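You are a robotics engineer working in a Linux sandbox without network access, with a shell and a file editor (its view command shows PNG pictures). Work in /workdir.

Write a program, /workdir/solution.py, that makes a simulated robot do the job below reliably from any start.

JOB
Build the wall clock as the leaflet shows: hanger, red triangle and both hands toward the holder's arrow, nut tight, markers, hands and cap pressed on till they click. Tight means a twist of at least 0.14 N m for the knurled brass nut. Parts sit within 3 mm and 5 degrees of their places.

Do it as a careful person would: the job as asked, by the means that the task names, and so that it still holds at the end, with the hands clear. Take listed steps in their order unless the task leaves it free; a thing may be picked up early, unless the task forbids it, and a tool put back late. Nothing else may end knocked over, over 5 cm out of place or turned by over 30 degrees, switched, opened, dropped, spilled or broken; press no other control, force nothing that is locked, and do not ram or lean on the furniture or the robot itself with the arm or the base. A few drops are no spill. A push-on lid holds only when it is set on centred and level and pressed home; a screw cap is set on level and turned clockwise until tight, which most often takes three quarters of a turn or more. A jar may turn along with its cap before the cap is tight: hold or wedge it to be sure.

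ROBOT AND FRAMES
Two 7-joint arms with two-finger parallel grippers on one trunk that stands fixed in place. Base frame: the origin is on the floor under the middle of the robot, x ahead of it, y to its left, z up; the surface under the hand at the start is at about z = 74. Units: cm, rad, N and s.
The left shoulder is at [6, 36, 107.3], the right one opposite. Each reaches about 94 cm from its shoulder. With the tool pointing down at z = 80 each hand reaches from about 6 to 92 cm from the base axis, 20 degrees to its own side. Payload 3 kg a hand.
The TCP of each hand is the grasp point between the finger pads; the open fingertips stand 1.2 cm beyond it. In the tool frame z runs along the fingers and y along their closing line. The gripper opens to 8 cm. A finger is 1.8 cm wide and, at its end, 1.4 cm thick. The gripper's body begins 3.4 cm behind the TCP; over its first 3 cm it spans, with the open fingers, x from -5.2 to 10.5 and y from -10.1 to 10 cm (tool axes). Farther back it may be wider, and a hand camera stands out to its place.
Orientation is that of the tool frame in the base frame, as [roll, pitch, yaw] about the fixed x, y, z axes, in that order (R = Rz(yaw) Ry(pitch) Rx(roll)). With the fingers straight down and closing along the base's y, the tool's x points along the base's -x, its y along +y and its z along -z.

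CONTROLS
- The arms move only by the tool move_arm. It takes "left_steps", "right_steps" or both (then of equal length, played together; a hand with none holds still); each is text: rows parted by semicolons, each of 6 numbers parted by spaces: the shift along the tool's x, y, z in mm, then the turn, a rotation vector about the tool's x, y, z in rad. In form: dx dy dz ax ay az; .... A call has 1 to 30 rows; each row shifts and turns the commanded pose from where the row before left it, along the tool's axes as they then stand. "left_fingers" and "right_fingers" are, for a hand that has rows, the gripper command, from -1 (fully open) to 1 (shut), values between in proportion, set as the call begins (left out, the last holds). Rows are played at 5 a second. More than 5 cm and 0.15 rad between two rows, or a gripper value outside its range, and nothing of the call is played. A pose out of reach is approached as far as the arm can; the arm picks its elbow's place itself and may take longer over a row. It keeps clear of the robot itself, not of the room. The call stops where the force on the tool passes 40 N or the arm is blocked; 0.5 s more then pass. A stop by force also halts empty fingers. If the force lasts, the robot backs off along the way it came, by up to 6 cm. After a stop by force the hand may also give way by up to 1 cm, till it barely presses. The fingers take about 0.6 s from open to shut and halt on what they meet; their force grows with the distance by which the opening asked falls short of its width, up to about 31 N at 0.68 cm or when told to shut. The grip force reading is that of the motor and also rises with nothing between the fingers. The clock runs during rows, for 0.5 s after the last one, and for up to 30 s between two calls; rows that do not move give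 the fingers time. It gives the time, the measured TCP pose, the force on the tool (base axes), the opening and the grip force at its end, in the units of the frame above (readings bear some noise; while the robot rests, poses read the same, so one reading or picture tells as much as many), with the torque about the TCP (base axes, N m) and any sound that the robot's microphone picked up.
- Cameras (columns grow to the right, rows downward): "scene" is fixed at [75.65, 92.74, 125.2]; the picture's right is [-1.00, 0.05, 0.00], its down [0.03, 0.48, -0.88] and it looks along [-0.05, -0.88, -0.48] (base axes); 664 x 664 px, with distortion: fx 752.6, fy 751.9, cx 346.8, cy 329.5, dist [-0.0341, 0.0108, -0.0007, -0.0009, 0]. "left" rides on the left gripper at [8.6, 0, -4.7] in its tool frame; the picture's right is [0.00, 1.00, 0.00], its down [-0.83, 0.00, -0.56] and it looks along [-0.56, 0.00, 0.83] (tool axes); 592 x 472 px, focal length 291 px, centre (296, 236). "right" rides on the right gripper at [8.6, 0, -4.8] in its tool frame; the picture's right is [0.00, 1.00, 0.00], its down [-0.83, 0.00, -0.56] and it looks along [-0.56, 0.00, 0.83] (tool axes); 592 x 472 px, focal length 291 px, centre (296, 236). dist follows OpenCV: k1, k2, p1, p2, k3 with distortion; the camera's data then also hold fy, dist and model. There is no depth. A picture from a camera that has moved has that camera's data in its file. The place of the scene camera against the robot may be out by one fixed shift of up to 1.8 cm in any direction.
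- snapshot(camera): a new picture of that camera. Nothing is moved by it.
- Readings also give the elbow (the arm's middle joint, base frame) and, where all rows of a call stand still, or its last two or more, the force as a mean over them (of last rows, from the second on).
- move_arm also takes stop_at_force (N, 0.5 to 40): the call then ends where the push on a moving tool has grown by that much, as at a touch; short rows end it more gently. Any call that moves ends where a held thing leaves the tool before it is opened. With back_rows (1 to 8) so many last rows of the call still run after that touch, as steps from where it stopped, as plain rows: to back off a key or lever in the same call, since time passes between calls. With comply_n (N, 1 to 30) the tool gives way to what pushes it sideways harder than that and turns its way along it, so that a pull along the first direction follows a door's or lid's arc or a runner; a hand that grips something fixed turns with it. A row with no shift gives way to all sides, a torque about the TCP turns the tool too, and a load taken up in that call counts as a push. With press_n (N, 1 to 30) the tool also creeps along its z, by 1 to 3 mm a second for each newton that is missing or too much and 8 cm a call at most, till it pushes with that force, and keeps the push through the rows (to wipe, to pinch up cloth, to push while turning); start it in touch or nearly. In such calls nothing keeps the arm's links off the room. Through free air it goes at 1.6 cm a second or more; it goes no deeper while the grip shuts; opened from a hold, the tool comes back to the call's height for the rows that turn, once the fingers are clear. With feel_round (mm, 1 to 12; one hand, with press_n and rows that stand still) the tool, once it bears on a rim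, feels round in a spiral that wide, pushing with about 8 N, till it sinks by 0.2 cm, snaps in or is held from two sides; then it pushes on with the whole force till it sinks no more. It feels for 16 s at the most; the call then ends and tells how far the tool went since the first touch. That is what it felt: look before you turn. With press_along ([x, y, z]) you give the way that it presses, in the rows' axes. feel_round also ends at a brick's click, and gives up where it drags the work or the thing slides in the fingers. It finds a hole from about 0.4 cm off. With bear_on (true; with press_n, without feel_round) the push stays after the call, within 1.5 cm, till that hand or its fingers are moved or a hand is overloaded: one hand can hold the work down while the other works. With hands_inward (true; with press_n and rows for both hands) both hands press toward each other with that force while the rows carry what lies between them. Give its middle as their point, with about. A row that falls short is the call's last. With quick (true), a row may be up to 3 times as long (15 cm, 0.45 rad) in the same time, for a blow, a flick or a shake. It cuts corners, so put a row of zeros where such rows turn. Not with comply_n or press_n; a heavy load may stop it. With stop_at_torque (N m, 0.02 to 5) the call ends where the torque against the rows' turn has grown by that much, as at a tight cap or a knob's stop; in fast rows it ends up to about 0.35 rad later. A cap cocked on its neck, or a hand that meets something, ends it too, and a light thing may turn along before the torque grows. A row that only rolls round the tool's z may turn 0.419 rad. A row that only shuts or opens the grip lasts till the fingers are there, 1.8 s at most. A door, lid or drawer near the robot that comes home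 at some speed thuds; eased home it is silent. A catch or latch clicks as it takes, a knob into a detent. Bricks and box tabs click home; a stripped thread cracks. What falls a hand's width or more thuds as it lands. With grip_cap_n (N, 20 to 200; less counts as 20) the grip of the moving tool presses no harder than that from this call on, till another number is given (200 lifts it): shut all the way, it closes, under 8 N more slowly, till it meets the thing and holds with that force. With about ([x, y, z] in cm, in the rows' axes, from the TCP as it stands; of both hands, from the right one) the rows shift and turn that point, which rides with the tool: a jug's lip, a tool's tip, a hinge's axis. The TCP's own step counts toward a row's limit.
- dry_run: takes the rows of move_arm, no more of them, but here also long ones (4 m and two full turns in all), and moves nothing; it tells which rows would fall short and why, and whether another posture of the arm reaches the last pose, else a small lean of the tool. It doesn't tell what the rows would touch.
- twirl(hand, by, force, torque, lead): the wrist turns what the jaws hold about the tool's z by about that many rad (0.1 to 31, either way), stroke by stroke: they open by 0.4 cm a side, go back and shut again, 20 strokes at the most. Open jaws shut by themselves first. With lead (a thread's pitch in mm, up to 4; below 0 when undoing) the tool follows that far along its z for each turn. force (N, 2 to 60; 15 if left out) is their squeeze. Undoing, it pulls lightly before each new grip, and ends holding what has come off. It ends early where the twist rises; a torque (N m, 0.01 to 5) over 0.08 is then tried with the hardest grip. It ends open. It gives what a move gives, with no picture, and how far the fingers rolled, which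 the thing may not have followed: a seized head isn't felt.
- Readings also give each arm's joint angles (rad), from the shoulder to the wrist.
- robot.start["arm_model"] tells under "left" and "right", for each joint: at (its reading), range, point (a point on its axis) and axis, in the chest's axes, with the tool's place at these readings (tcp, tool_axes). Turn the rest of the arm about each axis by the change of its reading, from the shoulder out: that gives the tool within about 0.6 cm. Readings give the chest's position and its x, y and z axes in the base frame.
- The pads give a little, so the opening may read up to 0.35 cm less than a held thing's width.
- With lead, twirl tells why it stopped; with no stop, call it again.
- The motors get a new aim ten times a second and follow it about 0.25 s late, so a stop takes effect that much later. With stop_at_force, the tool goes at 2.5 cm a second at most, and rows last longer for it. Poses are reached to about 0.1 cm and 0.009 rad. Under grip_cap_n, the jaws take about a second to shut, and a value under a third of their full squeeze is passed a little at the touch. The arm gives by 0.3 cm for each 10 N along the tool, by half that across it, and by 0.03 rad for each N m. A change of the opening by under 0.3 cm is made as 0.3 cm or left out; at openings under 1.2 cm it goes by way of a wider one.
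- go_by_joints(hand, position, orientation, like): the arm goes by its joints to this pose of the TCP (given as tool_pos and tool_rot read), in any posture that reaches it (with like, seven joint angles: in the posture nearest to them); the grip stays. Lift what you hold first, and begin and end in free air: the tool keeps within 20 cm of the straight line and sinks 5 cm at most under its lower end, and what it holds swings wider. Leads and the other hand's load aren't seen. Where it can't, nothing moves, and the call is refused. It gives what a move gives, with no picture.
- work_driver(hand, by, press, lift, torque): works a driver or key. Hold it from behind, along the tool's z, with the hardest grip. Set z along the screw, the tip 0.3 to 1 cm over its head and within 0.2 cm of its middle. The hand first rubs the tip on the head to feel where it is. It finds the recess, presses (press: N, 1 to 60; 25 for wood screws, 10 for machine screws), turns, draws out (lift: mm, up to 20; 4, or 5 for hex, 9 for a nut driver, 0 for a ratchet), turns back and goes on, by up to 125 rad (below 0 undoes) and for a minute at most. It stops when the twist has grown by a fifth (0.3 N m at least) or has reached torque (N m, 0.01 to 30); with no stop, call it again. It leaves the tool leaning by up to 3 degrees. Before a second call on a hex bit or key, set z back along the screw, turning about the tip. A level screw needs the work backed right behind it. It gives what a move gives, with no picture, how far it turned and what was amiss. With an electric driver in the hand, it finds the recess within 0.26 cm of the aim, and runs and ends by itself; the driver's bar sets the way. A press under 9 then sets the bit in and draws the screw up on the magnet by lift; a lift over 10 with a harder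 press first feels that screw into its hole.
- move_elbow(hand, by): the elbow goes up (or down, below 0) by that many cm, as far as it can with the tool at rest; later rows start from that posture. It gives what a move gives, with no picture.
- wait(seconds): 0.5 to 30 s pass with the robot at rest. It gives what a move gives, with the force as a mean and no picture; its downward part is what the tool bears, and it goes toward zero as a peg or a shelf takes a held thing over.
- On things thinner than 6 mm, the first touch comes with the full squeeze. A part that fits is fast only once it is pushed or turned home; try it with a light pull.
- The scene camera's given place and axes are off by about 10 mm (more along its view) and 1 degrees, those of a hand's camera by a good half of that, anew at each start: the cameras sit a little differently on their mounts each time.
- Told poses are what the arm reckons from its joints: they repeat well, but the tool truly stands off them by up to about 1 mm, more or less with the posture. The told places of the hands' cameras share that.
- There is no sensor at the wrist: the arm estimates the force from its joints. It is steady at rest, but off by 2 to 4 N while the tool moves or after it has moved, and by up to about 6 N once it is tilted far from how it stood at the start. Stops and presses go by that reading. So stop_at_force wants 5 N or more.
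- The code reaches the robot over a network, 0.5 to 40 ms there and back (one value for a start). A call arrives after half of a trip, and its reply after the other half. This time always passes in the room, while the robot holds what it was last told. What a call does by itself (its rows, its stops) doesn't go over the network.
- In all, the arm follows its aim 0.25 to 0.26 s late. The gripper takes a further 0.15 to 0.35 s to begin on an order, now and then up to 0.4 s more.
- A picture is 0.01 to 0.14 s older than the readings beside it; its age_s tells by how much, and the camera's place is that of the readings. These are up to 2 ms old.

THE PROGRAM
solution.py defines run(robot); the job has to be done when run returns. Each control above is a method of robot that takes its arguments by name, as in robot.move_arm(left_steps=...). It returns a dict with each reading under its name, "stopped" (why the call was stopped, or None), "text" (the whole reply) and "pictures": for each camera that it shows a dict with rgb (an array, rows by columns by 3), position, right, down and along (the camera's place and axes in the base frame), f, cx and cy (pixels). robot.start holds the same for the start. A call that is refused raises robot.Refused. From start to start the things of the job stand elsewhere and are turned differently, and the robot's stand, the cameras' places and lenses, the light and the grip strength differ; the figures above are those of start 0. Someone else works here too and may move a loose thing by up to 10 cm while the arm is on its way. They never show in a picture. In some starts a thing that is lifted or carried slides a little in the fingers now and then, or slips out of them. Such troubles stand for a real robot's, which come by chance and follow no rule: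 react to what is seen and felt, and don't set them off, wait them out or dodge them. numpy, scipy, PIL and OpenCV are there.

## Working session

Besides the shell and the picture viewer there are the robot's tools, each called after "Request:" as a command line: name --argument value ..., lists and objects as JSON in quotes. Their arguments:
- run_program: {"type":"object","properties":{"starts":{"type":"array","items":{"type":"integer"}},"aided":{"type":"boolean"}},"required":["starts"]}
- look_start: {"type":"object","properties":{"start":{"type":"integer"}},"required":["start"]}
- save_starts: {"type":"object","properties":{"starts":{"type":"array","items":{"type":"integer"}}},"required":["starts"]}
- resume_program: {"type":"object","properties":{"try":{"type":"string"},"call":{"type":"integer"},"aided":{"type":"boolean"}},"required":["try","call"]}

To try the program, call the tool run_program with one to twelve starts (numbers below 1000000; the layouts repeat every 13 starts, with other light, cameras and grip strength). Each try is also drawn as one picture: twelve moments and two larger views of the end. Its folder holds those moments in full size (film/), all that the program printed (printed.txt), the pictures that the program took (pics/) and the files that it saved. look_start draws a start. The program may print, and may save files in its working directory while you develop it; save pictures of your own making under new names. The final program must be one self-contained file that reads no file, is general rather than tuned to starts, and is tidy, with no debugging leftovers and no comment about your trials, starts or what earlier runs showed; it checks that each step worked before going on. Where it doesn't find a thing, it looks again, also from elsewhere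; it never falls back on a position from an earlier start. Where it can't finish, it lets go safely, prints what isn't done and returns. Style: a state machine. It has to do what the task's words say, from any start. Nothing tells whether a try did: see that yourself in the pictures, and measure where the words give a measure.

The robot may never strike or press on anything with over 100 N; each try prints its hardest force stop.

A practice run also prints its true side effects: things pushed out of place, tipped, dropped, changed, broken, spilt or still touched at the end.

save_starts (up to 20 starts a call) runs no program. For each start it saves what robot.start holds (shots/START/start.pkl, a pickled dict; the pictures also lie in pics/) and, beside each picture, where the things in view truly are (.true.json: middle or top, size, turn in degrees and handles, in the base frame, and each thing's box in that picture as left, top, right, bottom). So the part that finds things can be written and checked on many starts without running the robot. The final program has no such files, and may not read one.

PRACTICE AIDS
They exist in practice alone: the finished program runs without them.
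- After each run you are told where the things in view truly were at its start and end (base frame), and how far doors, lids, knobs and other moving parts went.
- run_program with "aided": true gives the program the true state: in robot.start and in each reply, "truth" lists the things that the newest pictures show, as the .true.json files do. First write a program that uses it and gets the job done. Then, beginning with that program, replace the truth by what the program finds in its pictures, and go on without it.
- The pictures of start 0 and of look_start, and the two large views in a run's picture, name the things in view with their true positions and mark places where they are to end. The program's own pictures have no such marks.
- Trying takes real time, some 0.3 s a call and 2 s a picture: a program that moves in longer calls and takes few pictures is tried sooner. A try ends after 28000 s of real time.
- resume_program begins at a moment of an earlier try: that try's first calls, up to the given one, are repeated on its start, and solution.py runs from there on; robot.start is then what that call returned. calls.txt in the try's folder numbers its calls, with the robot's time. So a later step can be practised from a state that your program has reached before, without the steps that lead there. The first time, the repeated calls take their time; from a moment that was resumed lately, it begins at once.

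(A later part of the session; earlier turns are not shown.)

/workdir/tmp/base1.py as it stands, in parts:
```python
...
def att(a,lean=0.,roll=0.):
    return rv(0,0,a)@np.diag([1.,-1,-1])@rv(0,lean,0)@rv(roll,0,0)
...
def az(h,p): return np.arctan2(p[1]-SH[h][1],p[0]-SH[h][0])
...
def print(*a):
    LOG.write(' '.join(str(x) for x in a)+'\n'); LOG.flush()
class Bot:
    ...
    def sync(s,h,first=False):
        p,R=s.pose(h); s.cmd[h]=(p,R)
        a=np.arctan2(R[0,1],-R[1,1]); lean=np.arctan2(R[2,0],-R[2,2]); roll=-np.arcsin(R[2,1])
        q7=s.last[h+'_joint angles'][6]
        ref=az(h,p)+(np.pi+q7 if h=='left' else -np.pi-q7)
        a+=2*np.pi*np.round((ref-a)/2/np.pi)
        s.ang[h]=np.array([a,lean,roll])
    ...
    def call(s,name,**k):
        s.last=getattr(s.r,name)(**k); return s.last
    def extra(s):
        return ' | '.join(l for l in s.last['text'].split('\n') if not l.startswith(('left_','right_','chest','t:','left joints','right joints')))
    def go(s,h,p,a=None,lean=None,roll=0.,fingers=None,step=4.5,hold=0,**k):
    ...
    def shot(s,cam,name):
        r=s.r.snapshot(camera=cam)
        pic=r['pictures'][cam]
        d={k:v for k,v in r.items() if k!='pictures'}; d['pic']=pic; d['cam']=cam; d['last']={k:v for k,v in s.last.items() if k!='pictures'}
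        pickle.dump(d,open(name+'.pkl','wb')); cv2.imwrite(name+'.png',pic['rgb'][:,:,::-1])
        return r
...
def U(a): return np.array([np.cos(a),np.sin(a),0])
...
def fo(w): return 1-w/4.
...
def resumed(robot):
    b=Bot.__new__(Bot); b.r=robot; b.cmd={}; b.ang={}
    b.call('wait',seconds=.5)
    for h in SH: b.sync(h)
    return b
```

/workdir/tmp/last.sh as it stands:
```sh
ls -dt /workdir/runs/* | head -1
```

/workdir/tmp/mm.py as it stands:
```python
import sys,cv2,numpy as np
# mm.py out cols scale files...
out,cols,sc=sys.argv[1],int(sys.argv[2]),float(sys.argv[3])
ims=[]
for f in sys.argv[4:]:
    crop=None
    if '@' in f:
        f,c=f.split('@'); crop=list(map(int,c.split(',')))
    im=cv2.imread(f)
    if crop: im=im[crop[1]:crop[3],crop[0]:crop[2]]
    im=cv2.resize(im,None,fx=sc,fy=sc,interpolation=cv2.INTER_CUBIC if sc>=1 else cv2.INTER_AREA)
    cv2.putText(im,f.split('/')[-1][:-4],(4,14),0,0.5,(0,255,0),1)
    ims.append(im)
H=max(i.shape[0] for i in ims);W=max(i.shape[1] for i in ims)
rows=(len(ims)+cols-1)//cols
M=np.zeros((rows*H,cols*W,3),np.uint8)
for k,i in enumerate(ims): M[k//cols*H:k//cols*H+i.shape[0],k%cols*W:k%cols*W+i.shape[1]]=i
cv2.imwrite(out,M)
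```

View /workdir/tmp/a.png

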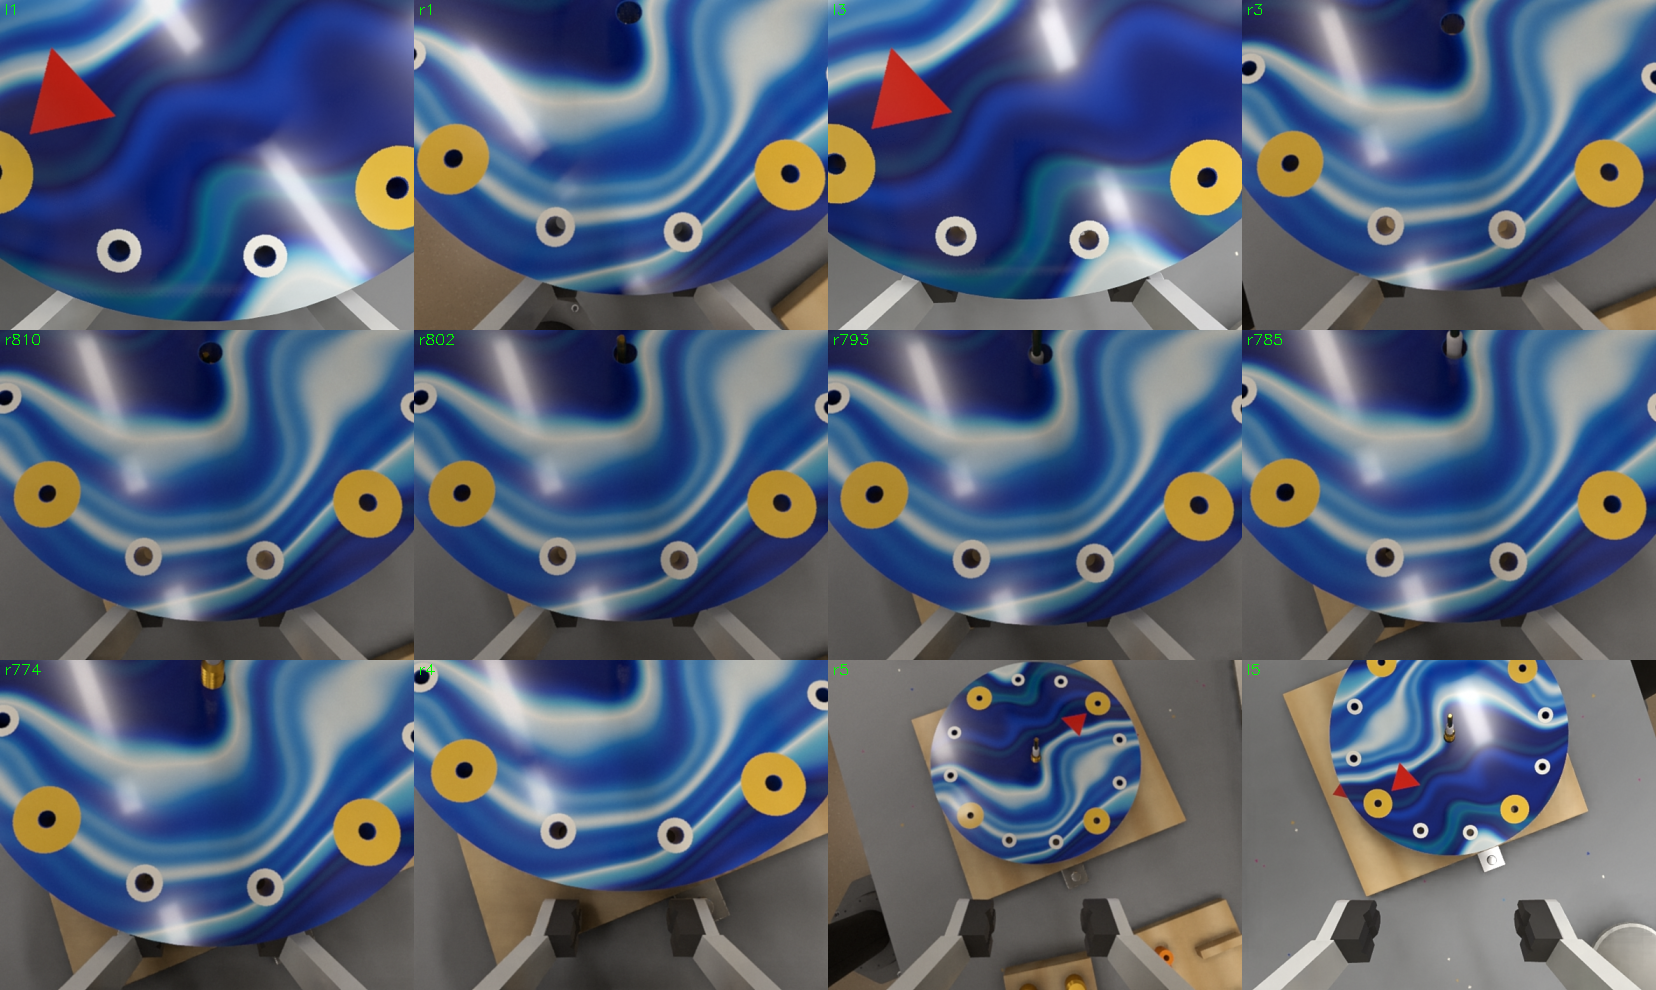

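```bash
cd /workdir && tail -5 runs/010_start0/calls.txt; head -3 runs/010_start0/calls.txt; cat >> tmp/base1.py <<'E'
def tr(b,cam,name,*what):
    r=b.shot(cam,name); T=[t for t in r['truth'] if any(w in t['name'] for w in what)]
    print('   truth',[(t['name'],t['centre'],t['size'],t['yaw'],t['tilt'],t['foot_top_z']) for t in T]); return T
E
cat tmp/base1.py > solution.py && cat >> solution.py <<'E'
def run(robot):
    b=resumed(robot)
    S=np.array([73.1,15.08,0])
    b.go('left',[65,38,100],np.pi,0)
    B=np.array([80.5,-16.6,0]); ya=np.radians(-92); u=U(ya); v=U(ya+np.pi/2)
    l=.4
    for name,P,g,w in (('washer',B-3*u+2.75*v+Z*75.68,np.array([-.3,0,.9]),2.1),('nut',B+3*u+2.75*v+Z*75.25,np.array([-.25,0,.85]),2.2)):
        a=ya+np.pi/2; R=att(a,l)
        b.go('right',P-R@g+Z*12-U(a)*4,a,l,fingers=fo(4))
        b.go('right',P-R@g+Z*3,a,l,hold=2); tr(b,'right',name+'0','hand','cap',name)
        b.go('right',P-R@g,a,l,hold=2,step=1); b.shot('right',name+'1')
        b.go('right',P-R@g,a,l,hold=6,fingers=1,grip_cap_n=200); b.shot('right',name+'2')
        b.go('right',P-R@g+Z*9-U(a)*3,a,l,step=2); tr(b,'right',name+'3',name)
        a=az('right',S); R=att(a,l)
        b.go('right',S+Z*84.3-R@g,a,l,step=3)
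        b.go('right',S+Z*82.3-R@g,a,l,hold=2); tr(b,'right',name+'4',name,'movement')
        b.go('right',S+Z*79.8-R@g,a,l,hold=2,step=.3,stop_at_force=8); tr(b,'right',name+'5',name,'movement')
        b.go('right',S+Z*78.7-R@g,a,l,step=.1,stop_at_force=6); tr(b,'right',name+'6',name,'movement')
        b.go('right',b.cmd['right'][0],hold=4,fingers=fo(4))
        b.go('right',b.cmd['right'][0]+Z*8,step=2); tr(b,'right',name+'7',name,'movement')
    b.go('right',[62,-15,95],0,.2)
    b.go('left',S+Z*90,np.pi,0,fingers=fo(3.5))
    b.go('left',S+Z*80.1,step=2,hold=2); tr(b,'left','n0','nut','resin')
    for k in range(4):
        r=b.call('twirl',hand='left',by=6.28,force=15,lead=1.0,torque=.2); print(r['text']); b.sync('left')
        tr(b,'left','n%d'%(k+1),'nut','resin','movement','washer')
E
```

```text
79 89.5 s snapshot
80 91.6 s move_arm
81 91.6 s snapshot
82 91.7 s snapshot
83 91.7 s snapshot
1 4.3 s move_arm
2 4.3 s snapshot
3 6.5 s move_arm
```

Request:
resume_program --try "010_start0" --call 80 --aided true

```text
start 0: the program ran to its end; ended at 247 s after 52 calls; force stops 0; side effects: none; picture: runs/011_start0/film.png
truly, at the start (base frame, cm): clock movement middle [80.4, 40.3, 77.4], turned -22.0 degrees; red rubber spacer middle [83.4, -7.6, 75.8], turned -92.0 degrees; blue resin dial middle [63.3, 42.1, 80.5], turned -84.0 degrees; steel washer middle [83.3, -13.6, 75.7], turned -92.0 degrees; knurled brass nut middle [83.1, -19.6, 75.2], turned -92.0 degrees; large gold marker middle [64.7, -4.8, 75.6], turned -100.0 degrees; large gold marker middle [63.9, -9.0, 75.6], turned -100.0 degrees; large gold marker middle [69.0, -5.6, 75.6], turned -100.0 degrees; large gold marker middle [68.2, -9.8, 75.6], turned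 -100.0 degrees; small white marker middle [63.1, -13.1, 75.6], turned -100.0 degrees; small white marker middle [62.4, -17.2, 75.6], turned -100.0 degrees; small white marker middle [61.6, -21.4, 75.6], turned -100.0 degrees; small white marker middle [60.9, -25.5, 75.6], turned -100.0 degrees; small white marker middle [67.5, -13.9, 75.6], turned -100.0 degrees; small white marker middle [66.7, -18.0, 75.6], turned -100.0 degrees; small white marker middle [65.9, -22.2, 75.6], turned -100.0 degrees
truly, at the end (base frame, cm): clock movement middle [74.1, 15.0, 78.3], turned -90.0 degrees; blue resin dial middle [72.9, 15.0, 77.8], turned -68.0 degrees; steel washer middle [72.9, 15.0, 78.4], turned -51.0 degrees; knurled brass nut middle [72.9, 15.0, 79.0], turned -59.0 degrees; large gold marker middle [64.7, -4.8, 75.6], turned -100.0 degrees; large gold marker middle [63.9, -9.0, 75.6], turned -100.0 degrees; large gold marker middle [69.0, -5.6, 75.6], turned -100.0 degrees; large gold marker middle [68.2, -9.8, 75.6], turned -100.0 degrees; small white marker middle [63.1, -13.1, 75.6], turned -100.0 degrees; small white marker middle [62.4, -17.2, 75.6], turned -100.0 degrees; small white marker middle [61.6, -21.4, 75.6], turned -100.0 degrees; small white marker middle [60.9, -25.5, 75.6], turned -100.0 degrees; small white marker middle [67.5, -13.9, 75.6], turned -100.0 degrees; small white marker middle [66.7, -18.0, 75.6], turned -100.0 degrees; small white marker middle [65.9, -22.2, 75.6], turned -100.0 degrees; small white marker middle [65.2, -26.3, 75.6], turned -100.0 degrees
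```

```bash
cd /workdir && d=$(sh tmp/last.sh); echo $d; sed 's/array//g' $d/log.txt | grep -v -e '^right_' -e '^chest' -e elbow -e 'joint angles';  python3 tmp/mm.py tmp/a.png 5 1.1 $(for n in washer1 washer2 washer4 washer5 washer6 nut1 nut2 nut4 nut6 nut7 n0 n1 n2 n3 n4; do echo $d/$n.png@146,200,446,472; done)
```

```text
/workdir/runs/011_start0
l go [ 65  38 100] [3.14 0.   0.  ] err [0.06 0.04 0.04] 0.0069 str 52.0 None F [2.5, 0.4, -0.3] op 5.97 0.0 t 95.4 
r go [ 79.28 -13.56  88.63] [-0.03  0.4   0.  ] err [-0.021 -0.044 -0.026] 0.0023 str 60.9 None F [0.8, 1.3, -1.2] op 4.02 0.1 t 98.1 
r go [ 83.28 -13.7   79.63] [-0.03  0.4   0.  ] err [-0.039 -0.045 -0.026] 0.0033 str 65.7 None F [1.0, -0.9, 0.0] op 4.02 0.0 t 99.6 
   truth [('steel washer', [83.3, -13.6, 75.7], [2.1, 2.1, 0.2], -92.0, 0, [75.6, 75.8]), ('short hour hand', [77.9, -8.3, 75.2], [1.4, 5.1, 0.8], 178.0, 0, [74.8, 75.6]), ('long minute hand', [77.6, -20.3, 75.2], [1.4, 7.1, 0.8], 178.0, 0, [74.8, 75.6]), ('black center cap', [82.9, -25.6, 75.3], [1.3, 1.3, 1.1], -92.0, 0, [74.8, 75.9])]
r go [ 83.28 -13.7   76.63] [-0.03  0.4   0.  ] err [-0.069  0.025 -0.046] 0.0033 str 66.3 None F [1.8, -0.3, 0.6] op 4.02 0.2 t 101.1 
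r go [ 83.28 -13.7   76.63] [-0.03  0.4   0.  ] err [-0.069 -0.065 -0.046] 0.0033 str 66.3 None F [1.4, 0.3, 0.4] op 1.98 30.7 t 103.7 
r go [ 80.28 -13.59  85.63] [-0.03  0.4   0.  ] err [-0.011 -0.039 -0.006] 0.0038 str 62.1 None F [1.1, 0.8, -1.3] op 1.98 31.1 t 105.2 
   truth [('steel washer', [80.3, -13.6, 84.7], [2.1, 2.1, 0.2], -92.0, 3, [84.6, 84.9])]
r go [73.04 15.04 85.25] [0.65 0.4  0.  ] err [ 0.099 -0.025 -0.056] 0.0074 str 68.4 None F [0.9, -1.2, 0.0] op 1.98 30.6 t 108.5 
r go [73.04 15.04 83.25] [0.65 0.4  0.  ] err [ 0.119 -0.055 -0.006] 0.0063 str 68.6 None F [1.1, -0.6, -0.1] op 1.98 30.6 t 109.6 
   truth [('clock movement', [74.3, 15.1, 78.3], [5.6, 8.0, 6.7], -90.0, 0, [74.9, 81.6]), ('steel washer', [73.2, 15.0, 82.4], [2.1, 2.1, 0.2], -52.0, 3, [82.2, 82.5])]
r go [73.04 15.04 80.75] [0.65 0.4  0.  ] err [ 0.119 -0.045  0.014] 0.0063 str 69.0 None F [2.1, 0.1, 1.7] op 1.98 31.3 t 112.3 
   truth [('clock movement', [74.3, 15.1, 78.3], [5.6, 8.0, 6.7], -90.0, 0, [74.9, 81.6]), ('steel washer', [73.2, 15.0, 79.9], [2.1, 2.1, 0.2], -52.0, 3, [79.7, 80.0])]
r go [73.04 15.04 79.65] [0.65 0.4  0.  ] err [ 0.089 -0.045  0.084] 0.0063 str 69.1 None F [1.1, 0.2, 2.6] op 1.98 31.3 t 115.2 
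   truth [('clock movement', [74.3, 15.1, 78.3], [5.6, 8.0, 6.7], -90.0, 0, [74.9, 81.6]), ('steel washer', [73.1, 15.0, 78.9], [2.1, 2.1, 0.2], -52.0, 3, [78.7, 79.0])]
r go [73.04 15.04 79.65] [0.65 0.4  0.  ] err [ 0.089 -0.075  0.084] 0.0063 str 69.1 None F [1.0, -0.4, 3.0] op 3.99 0.1 t 117.2 
r go [73.04 15.04 87.65] [0.65 0.4  0.  ] err [ 0.049  0.035 -0.026] 0.0063 str 68.2 None F [0.5, -1.1, -0.2] op 3.99 0.0 t 119.2 
   truth [('clock movement', [74.3, 15.1, 78.3], [5.6, 8.0, 6.7], -90.0, 0, [74.9, 81.6]), ('steel washer', [73.1, 15.1, 78.4], [2.1, 2.1, 0.2], -52.0, 0, [78.3, 78.5])]
r go [ 79.05 -19.55  88.13] [-0.03  0.4   0.  ] err [ 0.015 -0.019  0.03 ] 0.0019 str 59.0 None F [0.2, 0.6, 0.1] op 3.99 0.1 t 121.4 
r go [ 83.04 -19.69  79.13] [-0.03  0.4   0.  ] err [ 0.007  0.021 -0.03 ] 0.0035 str 64.0 None F [0.4, -0.4, -0.5] op 3.99 0.1 t 122.9 
   truth [('knurled brass nut', [83.1, -19.6, 75.2], [2.2, 2.2, 0.8], -92.0, 0, [74.8, 75.6]), ('short hour hand', [77.9, -8.3, 75.2], [1.4, 5.1, 0.8], 178.0, 0, [74.8, 75.6]), ('long minute hand', [77.6, -20.3, 75.2], [1.4, 7.1, 0.8], 178.0, 0, [74.8, 75.6]), ('black center cap', [82.9, -25.6, 75.3], [1.3, 1.3, 1.1], -92.0, 0, [74.8, 75.9])]
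r go [ 83.04 -19.69  76.13] [-0.03  0.4   0.  ] err [0.017 0.051 0.12 ] 0.0029 str 64.7 None F [0.9, -1.5, 3.8] op 3.99 0.1 t 124.4 
r go [ 83.04 -19.69  76.13] [-0.03  0.4   0.  ] err [0.017 0.081 0.12 ] 0.0037 str 64.7 None F [1.8, -0.9, 3.3] op 2.07 31.5 t 126.8 
r go [ 80.04 -19.59  85.13] [-0.03  0.4   0.  ] err [ 0.035  0.006 -0.06 ] 0.0021 str 60.2 None F [1.5, 0.1, -1.7] op 2.07 30.7 t 128.3 
   truth [('knurled brass nut', [80.1, -19.5, 84.0], [2.2, 2.2, 0.8], -91.0, 0, [83.6, 84.4]), ('long minute hand', [77.6, -20.4, 75.2], [1.4, 7.1, 0.8], 178.0, 0, [74.8, 75.6])]
r go [73.02 15.02 85.18] [0.65 0.4  0.  ] err [ 0.09   0.041 -0.03 ] 0.0036 str 68.4 None F [0.6, -1.0, -0.2] op 2.07 31.0 t 131.4 
r go [73.02 15.02 83.18] [0.65 0.4  0.  ] err [ 0.07   0.031 -0.02 ] 0.0036 str 68.6 None F [1.3, -0.4, -0.4] op 2.07 30.7 t 132.5 
   truth [('clock movement', [74.3, 15.1, 78.3], [5.6, 8.0, 6.7], -90.0, 0, [74.9, 81.6]), ('knurled brass nut', [73.1, 15.1, 82.1], [2.2, 2.2, 0.8], -52.0, 0, [81.7, 82.5]), ('long minute hand', [77.6, -20.4, 75.2], [1.4, 7.1, 0.8], 178.0, 0, [74.8, 75.6])]
r go [73.02 15.02 80.68] [0.65 0.4  0.  ] err [ 0.08   0.031 -0.05 ] 0.0036 str 68.9 None F [1.9, 0.2, 0.1] op 2.07 31.3 t 135.3 
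   truth [('clock movement', [74.3, 15.1, 78.3], [5.6, 8.0, 6.7], -90.0, 0, [74.9, 81.6]), ('knurled brass nut', [73.1, 15.1, 79.6], [2.2, 2.2, 0.8], -52.0, 0, [79.2, 80.0]), ('long minute hand', [77.6, -20.4, 75.2], [1.4, 7.1, 0.8], 178.0, 0, [74.8, 75.6])]
r go [73.02 15.02 79.58] [0.65 0.4  0.  ] err [0.02  0.001 0.74 ] 0.0036 str 69.1 stopped in row 6 (right hand): the force on the tool changed by as much as was asked; the commanded pose now lies on the row's line, as far along as the tool got F [2.6, 0.3, 0.9] op 2.07 30.6 t 137.1 stopped in row 6 (right hand): the force on the tool changed by as much as was asked; the commanded pose now lies on the row's line, as far along as the tool got
   truth [('clock movement', [74.3, 15.1, 78.3], [5.6, 8.0, 6.7], -90.0, 0, [74.9, 81.6]), ('knurled brass nut', [73.1, 15.1, 79.3], [2.2, 2.2, 0.8], -52.0, 0, [78.9, 79.7]), ('long minute hand', [77.6, -20.4, 75.2], [1.4, 7.1, 0.8], 178.0, 0, [74.8, 75.6])]
r go [73.04 15.02 80.32] [0.65 0.4  0.  ] err [ 0.    0.   -0.01] 0.0015 str 69.0 None F [2.1, 0.1, 1.2] op 3.96 0.1 t 138.6 
r go [73.04 15.02 88.32] [0.65 0.4  0.  ] err [ 0.07  0.03 -0.04] 0.0025 str 68.2 None F [1.2, -0.6, -0.6] op 3.96 0.1 t 139.9 
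   truth [('clock movement', [74.3, 15.1, 78.3], [5.6, 8.0, 6.7], -90.0, 0, [74.9, 81.6]), ('knurled brass nut', [73.1, 15.1, 79.3], [2.2, 2.2, 0.8], -53.0, 0, [78.9, 79.7]), ('long minute hand', [77.6, -20.4, 75.2], [1.4, 7.1, 0.8], 178.0, 0, [74.8, 75.6])]
r go [ 62 -15  95] [0.  0.2 0. ] err [ 0.09 -0.04  0.02] 0.0071 str 47.8 None F [0.9, 0.6, 0.0] op 3.96 0.1 t 142.2 
l go [73.1  15.08 90.  ] [3.14 0.   0.  ] err [-0.04 -0.02 -0.08] 0.0087 str 61.6 None F [0.1, 1.8, 1.4] op 3.48 0.0 t 143.9 
l go [73.1  15.08 80.1 ] [3.14 0.   0.  ] err [-0.13  0.05 -0.03] 0.0052 str 61.8 None F [0.4, 0.6, 1.6] op 3.48 0.0 t 145.8 
   truth [('blue resin dial', [73.1, 15.2, 77.8], [19.0, 19.0, 1.0], -69.0, 0, [77.3, 78.3]), ('knurled brass nut', [73.1, 15.1, 79.3], [2.2, 2.2, 0.8], -53.0, 0, [78.9, 79.7]), ('long minute hand', [77.6, -20.4, 75.2], [1.4, 7.1, 0.8], 178.0, 0, [74.8, 75.6])]
t: 165.2
left_tool_pos: [72.97, 15.1, 79.96]
left_tool_rot: [-3.136, -0.002, -0.005]
left_wrist_force: [2.3, 1.5, 0.8]
left_mean force: [2.02, 1.29, 0.9]
left_wrist_torque: [0.02, 0.26, 0.18]
left_opening: 3.3
left_grasp_force: 0.2
fingers rolled: 6.283
strokes: 3
   truth [('clock movement', [74.1, 15.1, 78.3], [5.6, 8.0, 6.7], -90.0, 0, [74.9, 81.6]), ('blue resin dial', [73.0, 15.1, 77.8], [19.0, 19.0, 1.0], -68.0, 0, [77.3, 78.3]), ('steel washer', [73.0, 15.0, 78.4], [2.1, 2.1, 0.2], -52.0, 0, [78.3, 78.5]), ('knurled brass nut', [72.9, 15.1, 79.2], [2.2, 2.2, 0.8], -53.0, 0, [78.8, 79.6]), ('long minute hand', [77.6, -20.4, 75.2], [1.4, 7.1, 0.8], 178.0, 0, [74.8, 75.6])]
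t: 192.6
left_tool_pos: [72.92, 15.09, 79.93]
left_tool_rot: [-3.13, 0.0, -0.011]
left_wrist_force: [0.6, -0.6, 0.1]
left_mean force: [0.54, -0.7, 0.11]
left_wrist_torque: [0.27, 0.0, -0.04]
left_opening: 3.3
left_grasp_force: 0.1
fingers rolled: 6.283
strokes: 3
   truth [('clock movement', [74.1, 15.1, 78.3], [5.6, 8.0, 6.7], -90.0, 0, [74.9, 81.6]), ('blue resin dial', [73.0, 15.1, 77.8], [19.0, 19.0, 1.0], -68.0, 0, [77.3, 78.3]), ('steel washer', [72.9, 15.1, 78.4], [2.1, 2.1, 0.2], -52.0, 0, [78.3, 78.5]), ('knurled brass nut', [72.9, 15.1, 79.1], [2.2, 2.2, 0.8], -54.0, 0, [78.7, 79.5]), ('long minute hand', [77.6, -20.4, 75.2], [1.4, 7.1, 0.8], 178.0, 0, [74.8, 75.6])]
t: 219.8
left_tool_pos: [72.95, 15.0, 79.9]
left_tool_rot: [-3.126, -0.009, -0.008]
left_wrist_force: [1.6, 0.7, -0.1]
left_mean force: [1.61, 0.77, -0.19]
left_wrist_torque: [-0.01, 0.23, -0.09]
left_opening: 3.39
left_grasp_force: 0.0
fingers rolled: 6.283
strokes: 3
   truth [('clock movement', [74.1, 15.0, 78.3], [5.6, 8.0, 6.7], -90.0, 0, [74.9, 81.6]), ('blue resin dial', [72.9, 15.1, 77.8], [19.0, 19.0, 1.0], -68.0, 0, [77.3, 78.3]), ('steel washer', [72.9, 15.1, 78.4], [2.1, 2.1, 0.2], -51.0, 0, [78.3, 78.5]), ('knurled brass nut', [72.9, 15.0, 79.1], [2.2, 2.2, 0.8], -56.0, 0, [78.7, 79.5]), ('long minute hand', [77.6, -20.4, 75.2], [1.4, 7.1, 0.8], 178.0, 0, [74.8, 75.6])]
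t: 247.0
left_tool_pos: [73.02, 14.97, 79.8]
left_tool_rot: [-3.128, -0.002, -0.009]
left_wrist_force: [1.6, 0.5, 0.9]
left_mean force: [1.66, 0.64, 0.8]
left_wrist_torque: [0.09, 0.25, 0.09]
left_opening: 3.36
left_grasp_force: 0.0
fingers rolled: 6.283
strokes: 3
   truth [('clock movement', [74.1, 15.0, 78.3], [5.6, 8.0, 6.7], -90.0, 0, [74.9, 81.6]), ('blue resin dial', [72.9, 15.0, 77.8], [19.0, 19.0, 1.0], -68.0, 0, [77.3, 78.3]), ('steel washer', [72.9, 15.0, 78.4], [2.1, 2.1, 0.2], -51.0, 0, [78.3, 78.5]), ('knurled brass nut', [72.9, 15.0, 79.0], [2.2, 2.2, 0.8], -59.0, 0, [78.6, 79.4]), ('long minute hand', [77.6, -20.4, 75.2], [1.4, 7.1, 0.8], 178.0, 0, [74.8, 75.6])]
```

View /workdir/tmp/a.png

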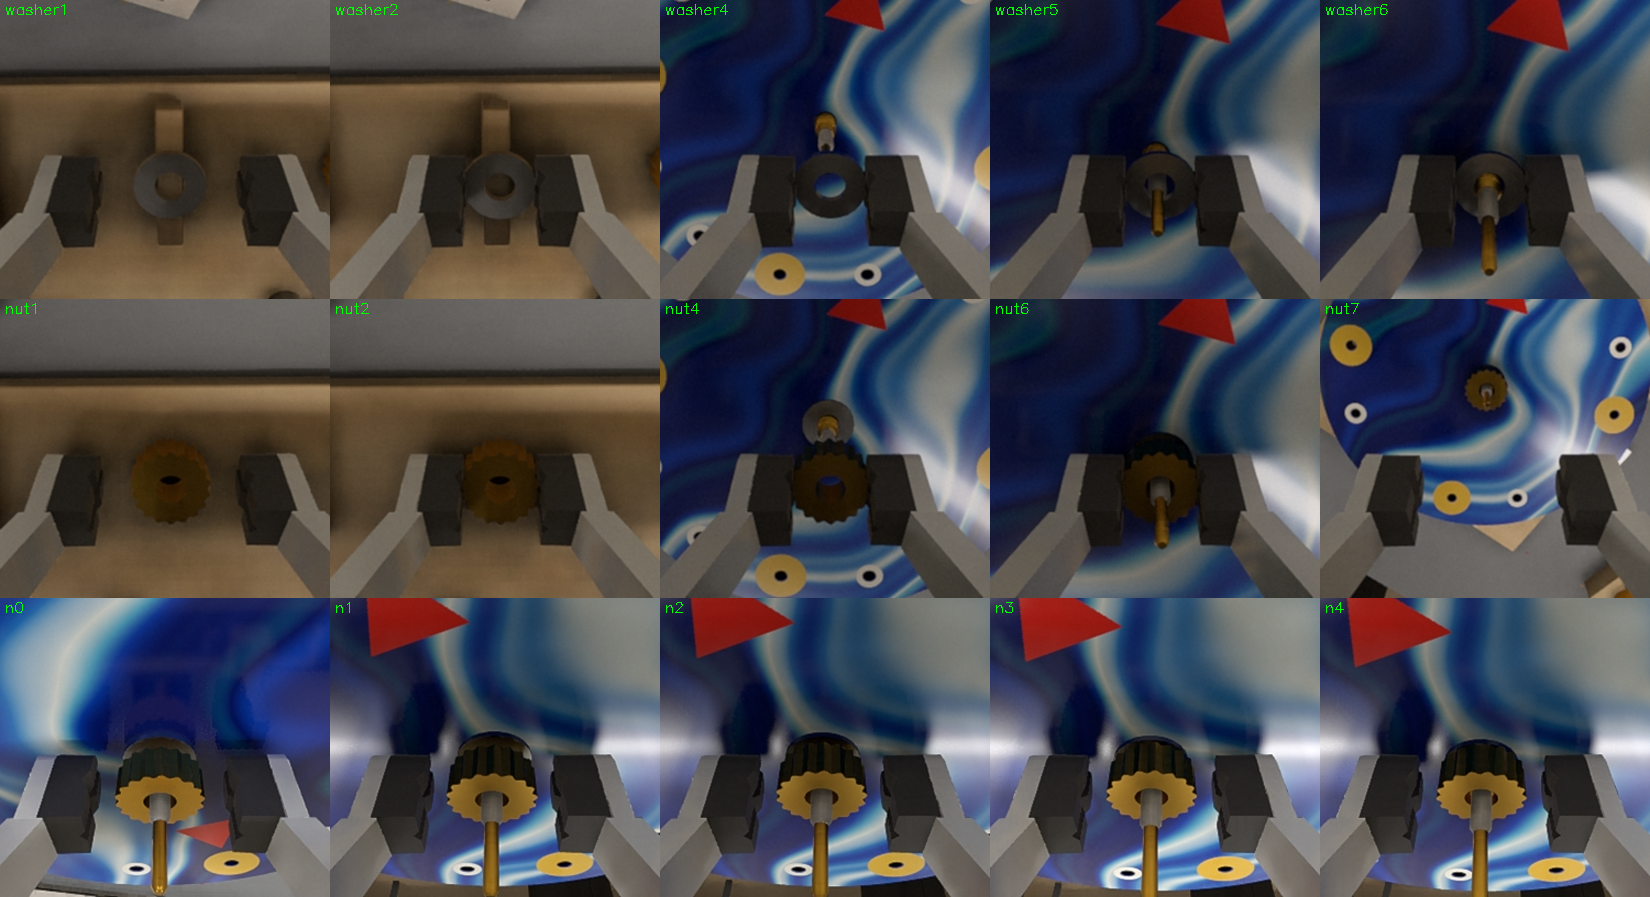

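```bash
cd /workdir && tail -4 runs/011_start0/calls.txt; cat tmp/base1.py > solution.py && cat >> solution.py <<'E'
def short(b): print('   ',b.extra(),b.last['left_tool_pos'],b.last['left_tool_rot'],b.last['left_wrist_torque'],b.last['t'])
def run(robot):
    b=resumed(robot)
    for k in range(2):
        r=b.call('twirl',hand='left',by=15,force=15,lead=.75,torque=.2); short(b); print([k for k in r if not k.startswith(('left','right'))]); b.sync('left')
        T=tr(b,'left','n%d'%(k+1),'nut','resin','movement','washer')
    b.go('left',b.cmd['left'][0]+Z*10,step=2)
    T=tr(b,'left','d0','resin')[0]; S=np.array(T['centre'])*[1,1,0]; ty=np.radians(T['yaw']+90)
    Mc=np.array([64.9,-15.6,0]); ya=np.radians(-100); u=U(ya); v=U(ya+np.pi/2)
    for k,(P,hole,w,mode) in enumerate(((Mc-10.5*u-2.2*v,0,1.9,0),(Mc-10.5*u+2.2*v,3,1.9,1),(Mc-2.1*u-2.2*v,1,1.3,1))):
        a=np.radians(80+90)
        b.go('left',P+Z*86,a,0,fingers=fo(w+1.2))
        b.go('left',P+Z*76.85,a,0,step=2,hold=2); tr(b,'left','k%d_0'%k,'zz')
        b.go('left',P+Z*76.85,hold=5,fingers=1); 
        b.go('left',P+Z*80,step=1); b.shot('left','k%d_1'%k)
        b.go('left',P+Z*86,step=3)
        H=S+7.8*U(ty+hole*np.pi/6)+np.array([.15,0,0])*(k==2)
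        b.go('left',H+Z*86,step=4)
        b.go('left',H+Z*80.8,step=2,hold=2); b.shot('left','k%d_2'%k)
        if mode==0:
            b.go('left',H+Z*79.2,step=.1,stop_at_force=8); tr(b,'left','k%d_3'%k,'gold')
            b.go('left',b.cmd['left'][0],hold=8,press_n=20)
        else:
            b.go('left',b.cmd['left'][0],hold=2,press_n=20,feel_round=3)
        print([(k_,v_) for k_,v_ in b.last.items() if not k_.startswith(('left','right','text','chest'))])
        b.go('left',b.cmd['left'][0],hold=4,fingers=fo(w+1.2))
        b.go('left',H+Z*86,step=2); tr(b,'left','k%d_4'%k,'marker')
E
```

```text
129 219.8 s twirl
130 219.8 s snapshot
131 247.0 s twirl
132 247.0 s snapshot
```

Request:
resume_program --try "011_start0" --call 131 --aided true

```text
start 0: the program ran to its end; ended at 388 s after 51 calls; force stops 2, the hardest at 62 N; side effects: none; picture: runs/012_start0/film.png
truly, at the start (base frame, cm): clock movement middle [80.4, 40.3, 77.4], turned -22.0 degrees; red rubber spacer middle [83.4, -7.6, 75.8], turned -92.0 degrees; blue resin dial middle [63.3, 42.1, 80.5], turned -84.0 degrees; steel washer middle [83.3, -13.6, 75.7], turned -92.0 degrees; knurled brass nut middle [83.1, -19.6, 75.2], turned -92.0 degrees; large gold marker middle [64.7, -4.8, 75.6], turned -100.0 degrees; large gold marker middle [63.9, -9.0, 75.6], turned -100.0 degrees; large gold marker middle [69.0, -5.6, 75.6], turned -100.0 degrees; large gold marker middle [68.2, -9.8, 75.6], turned -100.0 degrees; small white marker middle [63.1, -13.1, 75.6], turned -100.0 degrees; small white marker middle [62.4, -17.2, 75.6], turned -100.0 degrees; small white marker middle [61.6, -21.4, 75.6], turned -100.0 degrees; small white marker middle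 [60.9, -25.5, 75.6], turned -100.0 degrees; small white marker middle [67.5, -13.9, 75.6], turned -100.0 degrees; small white marker middle [66.7, -18.0, 75.6], turned -100.0 degrees; small white marker middle [65.9, -22.2, 75.6], turned -100.0 degrees
truly, at the end (base frame, cm): clock movement middle [78.9, 15.6, 78.8], turned 99.0 degrees; blue resin dial middle [80.0, 15.8, 78.3], turned 120.0 degrees; knurled brass nut middle [80.1, 15.8, 79.2], turned 8.0 degrees; large gold marker middle [64.7, -4.8, 75.6], turned -100.0 degrees; large gold marker middle [63.9, -9.0, 75.6], turned -100.0 degrees; large gold marker middle [69.0, -5.6, 75.6], turned -100.0 degrees; large gold marker middle [68.2, -9.8, 75.6], turned -100.0 degrees; small white marker middle [63.1, -13.1, 75.6], turned -100.0 degrees; small white marker middle [62.4, -17.2, 75.6], turned -100.0 degrees; small white marker middle [61.6, -21.4, 75.6], turned -100.0 degrees; small white marker middle [60.9, -25.5, 75.6], turned -100.0 degrees; small white marker middle [67.5, -13.9, 75.6], turned -100.0 degrees; small white marker middle [66.7, -18.0, 75.6], turned -100.0 degrees; small white marker middle [65.9, -22.2, 75.6], turned -100.0 degrees; small white marker middle [65.2, -26.3, 75.6], turned -100.0 degrees; short hour hand middle [77.9, -8.4, 75.2], turned 178.0 degrees
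```

```bash
cd /workdir && d=$(sh tmp/last.sh); echo $d; sed 's/array//g' $d/log.txt | cut -c1-700;  python3 tmp/mm.py tmp/a.png 4 1.3 $(for n in k0_0 k0_1 k0_2 k0_4 k1_0 k1_1 k1_2 k1_4 k2_0 k2_1 k2_2 k2_4; do echo $d/$n.png@146,200,446,472; done)
```

```text
/workdir/runs/012_start0
    heard: thud | stops so far: 1, the hardest at 62 N | stopped: the force on the tool passed its limit at 62 N (the readings are from after the stop); the commanded pose is now the measured one | fingers rolled: 10.297 | strokes: 4 [73.14, 14.88, 80.54] [3.138, -0.003, 2.255] [0.03, 0.14, 0.02] 291.6
['stopped', 'text', 't', 'chest position', 'chest axes', 'heard', 'stops so far', 'fingers rolled', 'strokes', 'truth', 'pictures']
   truth [('clock movement', [74.0, 15.1, 79.0], [5.6, 8.0, 6.7], -94.0, 5, [75.3, 82.7]), ('blue resin dial', [72.8, 15.1, 78.7], [19.0, 19.0, 1.0], -70.0, 5, [77.3, 80.2]), ('knurled brass nut', [72.9, 15.1, 79.7], [2.2, 2.2, 0.8], 61.0, 5, [79.2, 80.2])]
    stops so far: 1, the hardest at 62 N | fingers rolled: 8.116 | strokes: 4 | stopped: the grip shut on nothing [73.79, 13.82, 81.36] [3.128, 0.002, 1.169] [-0.01, 0.13, 0.13] 333.1
['stopped', 'text', 't', 'chest position', 'chest axes', 'stops so far', 'fingers rolled', 'strokes', 'truth', 'pictures']
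   truth [('clock movement', [73.3, 13.2, 79.0], [5.6, 8.0, 6.7], 142.0, 5, [75.3, 82.8]), ('blue resin dial', [74.0, 14.2, 78.7], [19.0, 19.0, 1.0], 163.0, 5, [77.0, 80.3]), ('knurled brass nut', [74.0, 14.2, 79.6], [2.2, 2.2, 0.8], 51.0, 5, [79.0, 80.1]), ('long minute hand', [77.6, -20.4, 75.2], [1.4, 7.1, 0.8], 178.0, 0, [74.8, 75.6])]
l go [73.79 13.82 91.36] [ 1.17 -0.    0.  ] err [-0.03  0.02 -0.02] 0.0006 str 62.7 None F [2.1, 1.6, -3.6] op 0.42 30.8 t 334.9 stops so far: 1, the hardest at 62 N
   truth [('blue resin dial', [73.9, 14.3, 88.6], [19.0, 19.0, 1.0], 164.0, 4, [87.4, 89.8])]
l go [64.56 -4.88 86.  ] [2.97 0.   0.  ] err [2.963 6.367 1.39 ] 0.5278 str 62.6 stopped in row 12 (left hand): the force on the tool passed its limit at 40 N (the readings are from after the stop) (hand on the other arm); the commanded pose is now the measured one F [1.8, 2.1, 1.6] op 3.12 0.0 t 338.3 left hand out of reach, approached as far as the arm can: row 12 (row 12: the arm would meet the other arm; short by 0.7 cm and 0.052 rad) | stops so far: 2, the hardest at 62 N | stopped in row 12 (left hand): the force on the tool passed its limit at 40 N (the readings are from after the stop) (hand on the other arm); the commanded pose is now the measured one
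l go [64.56 -4.88 76.85] [2.97 0.   0.  ] err [1.283 2.767 4.5  ] 0.2231 str 63.4 None F [0.6, 0.3, 0.3] op 3.12 0.1 t 339.8 left hand out of reach, approached as far as the arm can: row 5 (row 5: the arm would meet the other arm; short by 1.8 cm and 0.07 rad) | stops so far: 2, the hardest at 62 N
   truth []
l go [64.56 -4.88 76.85] [2.74 0.   0.  ] err [1.283 2.787 4.47 ] 0.0036 str 63.4 None F [0.6, 0.4, 0.3] op 0.0 21.9 t 341.1 left hand out of reach, approached as far as the arm can: row 1 (row 1: the arm would meet the other arm; short by 2.7 cm and 0.0 rad) | stops so far: 2, the hardest at 62 N
l go [64.56 -4.88 80.  ] [2.74 0.   0.  ] err [1.283 2.777 1.33 ] 0.0036 str 63.0 None F [0.7, 0.5, 0.6] op 0.0 22.0 t 341.8 left hand out of reach, approached as far as the arm can: row 1 (row 1: the arm would meet the other arm; short by 0.8 cm and 0.0 rad) | stops so far: 2, the hardest at 62 N
l go [64.56 -4.88 86.  ] [2.74 0.   0.  ] err [ 1.283  2.787 -4.67 ] 0.0036 str 62.6 None F [0.7, 0.4, 0.4] op 0.0 22.1 t 342.5 left hand out of reach, approached as far as the arm can: row 1 (row 1: the arm would meet the other arm; short by 2.8 cm and 0.0 rad) | stops so far: 2, the hardest at 62 N
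l go [71.75  6.8  86.  ] [2.74 0.   0.  ] err [-0.06  -0.092  0.01 ] 0.0069 str 63.1 None F [1.3, 0.1, 0.3] op 0.0 22.6 t 343.6 stops so far: 2, the hardest at 62 N
l go [71.75  6.8  80.8 ] [2.74 0.   0.  ] err [ 0.02   0.038 -0.05 ] 0.0036 str 63.4 None F [1.4, 1.5, 0.3] op 0.0 21.4 t 345.1 stops so far: 2, the hardest at 62 N
l go [71.75  6.8  79.2 ] [2.74 0.   0.  ] err [ 0.09  -0.212  0.69 ] 0.0016 str 63.6 stopped in row 16 (left hand): the force on the tool changed by as much as was asked; the commanded pose now lies on the row's line, as far along as the tool got F [2.6, 0.5, 2.5] op 0.0 22.0 t 348.9 stops so far: 2, the hardest at 62 N | stopped in row 16 (left hand): the force on the tool changed by as much as was asked; the commanded pose now lies on the row's line, as far along as the tool got
   truth [('large gold marker', [69.0, -5.6, 75.6], [1.9, 1.9, 1.8], -100.0, 0, [74.7, 76.4])]
l go [71.84  6.59 79.89] [2.74 0.   0.  ] err [-0.02 -0.06 -0.13] 0.0111 str 63.7 None F [-3.5, -1.0, 21.2] op 0.0 22.2 t 351.2 stops so far: 2, the hardest at 62 N
[('stopped', None), ('t', 351.2), ('stops so far', '2, the hardest at 62 N'), ('truth', [{'name': 'clock movement', 'centre': [72.6, 11.1, 79.1], 'size': [5.6, 8.0, 6.7], 'yaw': 151.0, 'tilt': 14, 'foot_top_z': [74.7, 83.5]}, {'name': 'blue resin dial', 'centre': [73.2, 12.2, 79.1], 'size': [19.0, 19.0, 1.0], 'yaw': 171.0, 'tilt': 14, 'foot_top_z': [75.9, 82.2]}, {'name': 'knurled brass nut', 'centre': [73.2, 12.0, 79.9], 'size': [2.2, 2.2, 0.8], 'yaw': 58.0, 'tilt': 14, 'foot_top_z': [79.2, 80.7]}, {'name': 'large gold marker', 'centre': [69.0, -5.6, 75.6], 'size': [1.9, 1.9, 1.8], 'yaw': -100.0, 'tilt': 0, 'foot_top_z': [74.7, 76.4]}, {'name': 'short hour hand', 'centre': [77.9, -8.4, 75.2
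l go [71.82  6.53 79.76] [ 2.75 -0.    0.  ] err [ 0.14 -0.51  0.01] 0.0114 str 63.6 None F [3.3, -11.3, 19.5] op 2.94 0.1 t 353.9 stops so far: 2, the hardest at 62 N
l go [71.75  6.8  86.  ] [ 2.74 -0.01  0.  ] err [-0.12   0.808 -1.21 ] 0.0159 str 62.9 None F [1.5, 0.2, 0.9] op 3.09 0.1 t 355.2 stops so far: 2, the hardest at 62 N
   truth [('large gold marker', [64.7, -4.8, 75.6], [1.9, 1.9, 1.8], -100.0, 0, [74.7, 76.4]), ('large gold marker', [69.0, -5.6, 75.6], [1.9, 1.9, 1.8], -100.0, 0, [74.7, 76.4]), ('large gold marker', [68.2, -9.8, 75.6], [1.9, 1.9, 1.8], -100.0, 0, [74.7, 76.4]), ('marker block', [64.9, -15.6, 74.7], [25.0, 8.4, 1.4], -100.0, 0, [74.0, 75.4])]
l go [68.89 -5.64 86.  ] [2.97 0.   0.  ] err [ 0.11   1.052 -0.05 ] 0.0222 str 66.6 None F [1.3, 0.6, 0.9] op 3.09 0.1 t 357.8 left hand out of reach, approached as far as the arm can: row 4 (row 4: the arm would meet the other arm; short by 1.1 cm and 0.017 rad) | stops so far: 2, the hardest at 62 N
l go [68.89 -5.64 76.85] [2.97 0.   0.  ] err [0.14  1.172 9.1  ] 0.0222 str 67.3 None F [1.6, 0.8, 1.6] op 3.09 0.1 t 358.5 left hand out of reach, approached as far as the arm can: row 1 (row 1: the arm would meet the other arm; short by 1.8 cm and 0.0 rad) | stops so far: 2, the hardest at 62 N
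   truth []
l go [68.89 -5.64 76.85] [2.95 0.   0.  ] err [0.14  1.172 9.1  ] 0.0016 str 67.4 None F [1.5, 0.6, 1.7] op 0.0 24.1 t 359.8 left hand out of reach, approached as far as the arm can: row 1 (row 1: the arm would meet the other arm; short by 3.1 cm and 0.0 rad) | stops so far: 2, the hardest at 62 N
l go [68.89 -5.64 80.  ] [2.95 0.   0.  ] err [0.14  1.172 5.95 ] 0.0016 str 67.0 None F [1.5, 0.7, 1.5] op 0.0 24.3 t 360.5 left hand out of reach, approached as far as the arm can: row 1 (row 1: the arm would meet the other arm; short by 0.9 cm and 0.0 rad) | stops so far: 2, the hardest at 62 N
l go [68.89 -5.64 86.  ] [2.95 0.   0.  ] err [ 0.14   1.172 -0.04 ] 0.0016 str 66.7 None F [1.7, 0.6, 1.5] op 0.0 23.9 t 361.2 left hand out of reach, approached as far as the arm can: row 1 (row 1: the arm would meet the other arm; short by 1.2 cm and 0.0 rad) | stops so far: 2, the hardest at 62 N
l go [81.4  12.15 86.  ] [2.95 0.   0.  ] err [ 0.022  0.03  -0.02 ] 0.0036 str 70.3 None F [0.7, 0.6, 1.4] op 0.0 23.8 t 363.1 stops so far: 2, the hardest at 62 N
l go [81.4  12.15 80.8 ] [2.95 0.   0.  ] err [-0.038 -0.02   0.01 ] 0.0026 str 70.6 None F [0.9, 0.0, 1.4] op 0.0 24.0 t 364.6 stops so far: 2, the hardest at 62 N
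l go [81.4  12.15 80.8 ] [2.95 0.   0.  ] err [ 0.772  0.05  -2.06 ] 0.0278 str 70.6 stopped in row 3 (left hand): it sank and bears again, or is held from two sides; the commanded pose is now the measured one F [4.9, 0.4, 3.6] op 0.0 23.8 t 368.3 the left tool went since the first touch: [0.67, 0.05, -1.6] | stops so far: 2, the hardest at 62 N | stopped in row 3 (left hand): it sank and bears again, or is held from two sides; the commanded pose is now the measured one
[('stopped', 'stopped in row 3 (left hand): it sank and bears again, or is held from two sides; the commanded pose is now the measured one'), ('t', 368.3), ('the left tool went since the first touch', [0.67, 0.05, -1.6]), ('stops so far', '2, the hardest at 62 N'), ('stopped in row 3 (left hand)', 'it sank and bears again, or is held from two sides; the commanded pose is now the measured one'), ('truth', [{'name': 'clock movement', 'centre': [74.7, 13.6, 80.2], 'size': [5.6, 8.0, 6.7], 'yaw': 145.0, 'tilt': 25, 'foot_top_z': [75.3, 85.2]}, {'name': 'blue resin dial', 'centre': [75.1, 14.7, 79.7], 'size': [19.0, 19.0, 1.0], 'yaw': 167.0, 'tilt': 25, 'foot_top_z': [74.5, 84.8]}, {'name': 'knur
l go [82.17 12.2  78.74] [ 2.95 -0.    0.  ] err [ 0.01 -0.06  0.21] 0.0039 str 71.4 None F [4.7, 1.7, 5.8] op 3.09 0.0 t 370.2 stops so far: 2, the hardest at 62 N
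l go [81.4  12.15 86.  ] [ 2.95 -0.    0.  ] err [-0.048 -0.06  -0.18 ] 0.0083 str 70.3 None F [1.9, 0.7, 1.0] op 3.09 0.1 t 371.5 stops so far: 2, the hardest at 62 N
   truth []
l go [ 63.1  -13.15  86.  ] [2.97 0.   0.  ] err [ 6.582  9.18  -0.25 ] 0.0118 str 66.5 None F [2.3, 1.6, 1.0] op 2.49 0.0 t 373.1 left hand out of reach, approached as far as the arm can: row 5 (row 5: the arm would meet the other arm; short by 2.5 cm and 0.0 rad) | stops so far: 2, the hardest at 62 N
l go [ 63.1  -13.15  76.85] [2.97 0.   0.  ] err [6.592 9.25  8.92 ] 0.0118 str 67.2 None F [1.9, 2.2, 1.3] op 2.49 0.1 t 373.8 left hand out of reach, approached as far as the arm can: row 1 (row 1: the arm would meet the other arm; short by 1.8 cm and 0.0 rad) | stops so far: 2, the hardest at 62 N
   truth []
l go [ 63.1  -13.15  76.85] [2.96 0.   0.  ] err [6.592 9.25  8.92 ] 0.0036 str 67.3 None F [2.0, 2.1, 1.4] op 0.0 24.2 t 375.0 left hand out of reach, approached as far as the arm can: row 1 (row 1: the arm would meet the other arm; short by 3.6 cm and 0.0 rad) | stops so far: 2, the hardest at 62 N
l go [ 63.1  -13.15  80.  ] [2.96 0.   0.  ] err [6.592 9.25  5.77 ] 0.0036 str 66.9 None F [1.9, 2.1, 1.4] op 0.0 24.1 t 375.7 left hand out of reach, approached as far as the arm can: row 1 (row 1: the arm would meet the other arm; short by 1.0 cm and 0.0 rad) | stops so far: 2, the hardest at 62 N
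l go [ 63.1  -13.15  86.  ] [2.96 0.   0.  ] err [ 6.592  9.25  -0.23 ] 0.0036 str 66.6 None F [2.1, 2.1, 1.3] op 0.0 24.1 t 376.5 left hand out of reach, approached as far as the arm can: row 1 (row 1: the arm would meet the other arm; short by 2.8 cm and 0.0 rad) | stops so far: 2, the hardest at 62 N
l go [75.94  6.73 86.  ] [2.96 0.   0.  ] err [-0.077 -0.032 -0.07 ] 0.0015 str 67.1 None F [1.7, 0.5, 0.1] op 0.0 24.1 t 377.8 stops so far: 2, the hardest at 62 N
l go [75.94  6.73 80.8 ] [2.96 0.   0.  ] err [-0.097 -0.012  0.04 ] 0.0037 str 67.3 None F [2.3, 0.3, 2.2] op 0.0 24.5 t 379.3 stops so far: 2, the hardest at 62 N
l go [75.94  6.73 80.8 ] [2.96 0.   0.  ] err [-0.237 -0.602 -1.87 ] 0.1735 str 67.3 stopped in row 3 (left hand): it sank and bears again, or is held from two sides; the commanded pose is now the measured one F [-1.0, -1.8, 4.4] op 0.0 23.8 t 383.8 the left tool went since the first touch: [-0.16, -0.45, -1.59] | stops so far: 2, the hardest at 62 N | stopped in row 3 (left hand): it sank and bears again, or is held from two sides; the commanded pose is now the measured one
[('stopped', 'stopped in row 3 (left hand): it sank and bears again, or is held from two sides; the commanded pose is now the measured one'), ('t', 383.8), ('the left tool went since the first touch', [-0.16, -0.45, -1.59]), ('stops so far', '2, the hardest at 62 N'), ('stopped in row 3 (left hand)', 'it sank and bears again, or is held from two sides; the commanded pose is now the measured one'), ('truth', [{'name': 'clock movement', 'centre': [76.6, 14.1, 79.9], 'size': [5.6, 8.0, 6.7], 'yaw': 116.0, 'tilt': 19, 'foot_top_z': [75.3, 84.5]}, {'name': 'blue resin dial', 'centre': [77.8, 14.7, 79.8], 'size': [19.0, 19.0, 1.0], 'yaw': 137.0, 'tilt': 19, 'foot_top_z': [75.0, 84.6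]}, {'name': 'k
l go [75.7   6.13 78.93] [ 3.01 -0.01  0.  ] err [ 0.05 -0.11  0.32] 0.0039 str 67.3 None F [1.3, -2.3, 10.9] op 2.46 0.0 t 386.5 stops so far: 2, the hardest at 62 N
l go [75.94  6.73 86.  ] [ 3.01 -0.01  0.  ] err [-0.047  0.248 -0.56 ] 0.0095 str 66.8 None F [0.3, 0.1, 0.8] op 2.49 0.1 t 387.8 stops so far: 2, the hardest at 62 N
   truth [('large gold marker', [69.0, -5.6, 75.6], [1.9, 1.9, 1.8], -100.0, 0, [74.7, 76.4]), ('marker block', [64.9, -15.6, 74.7], [25.0, 8.4, 1.4], -100.0, 0, [74.0, 75.4])]
```

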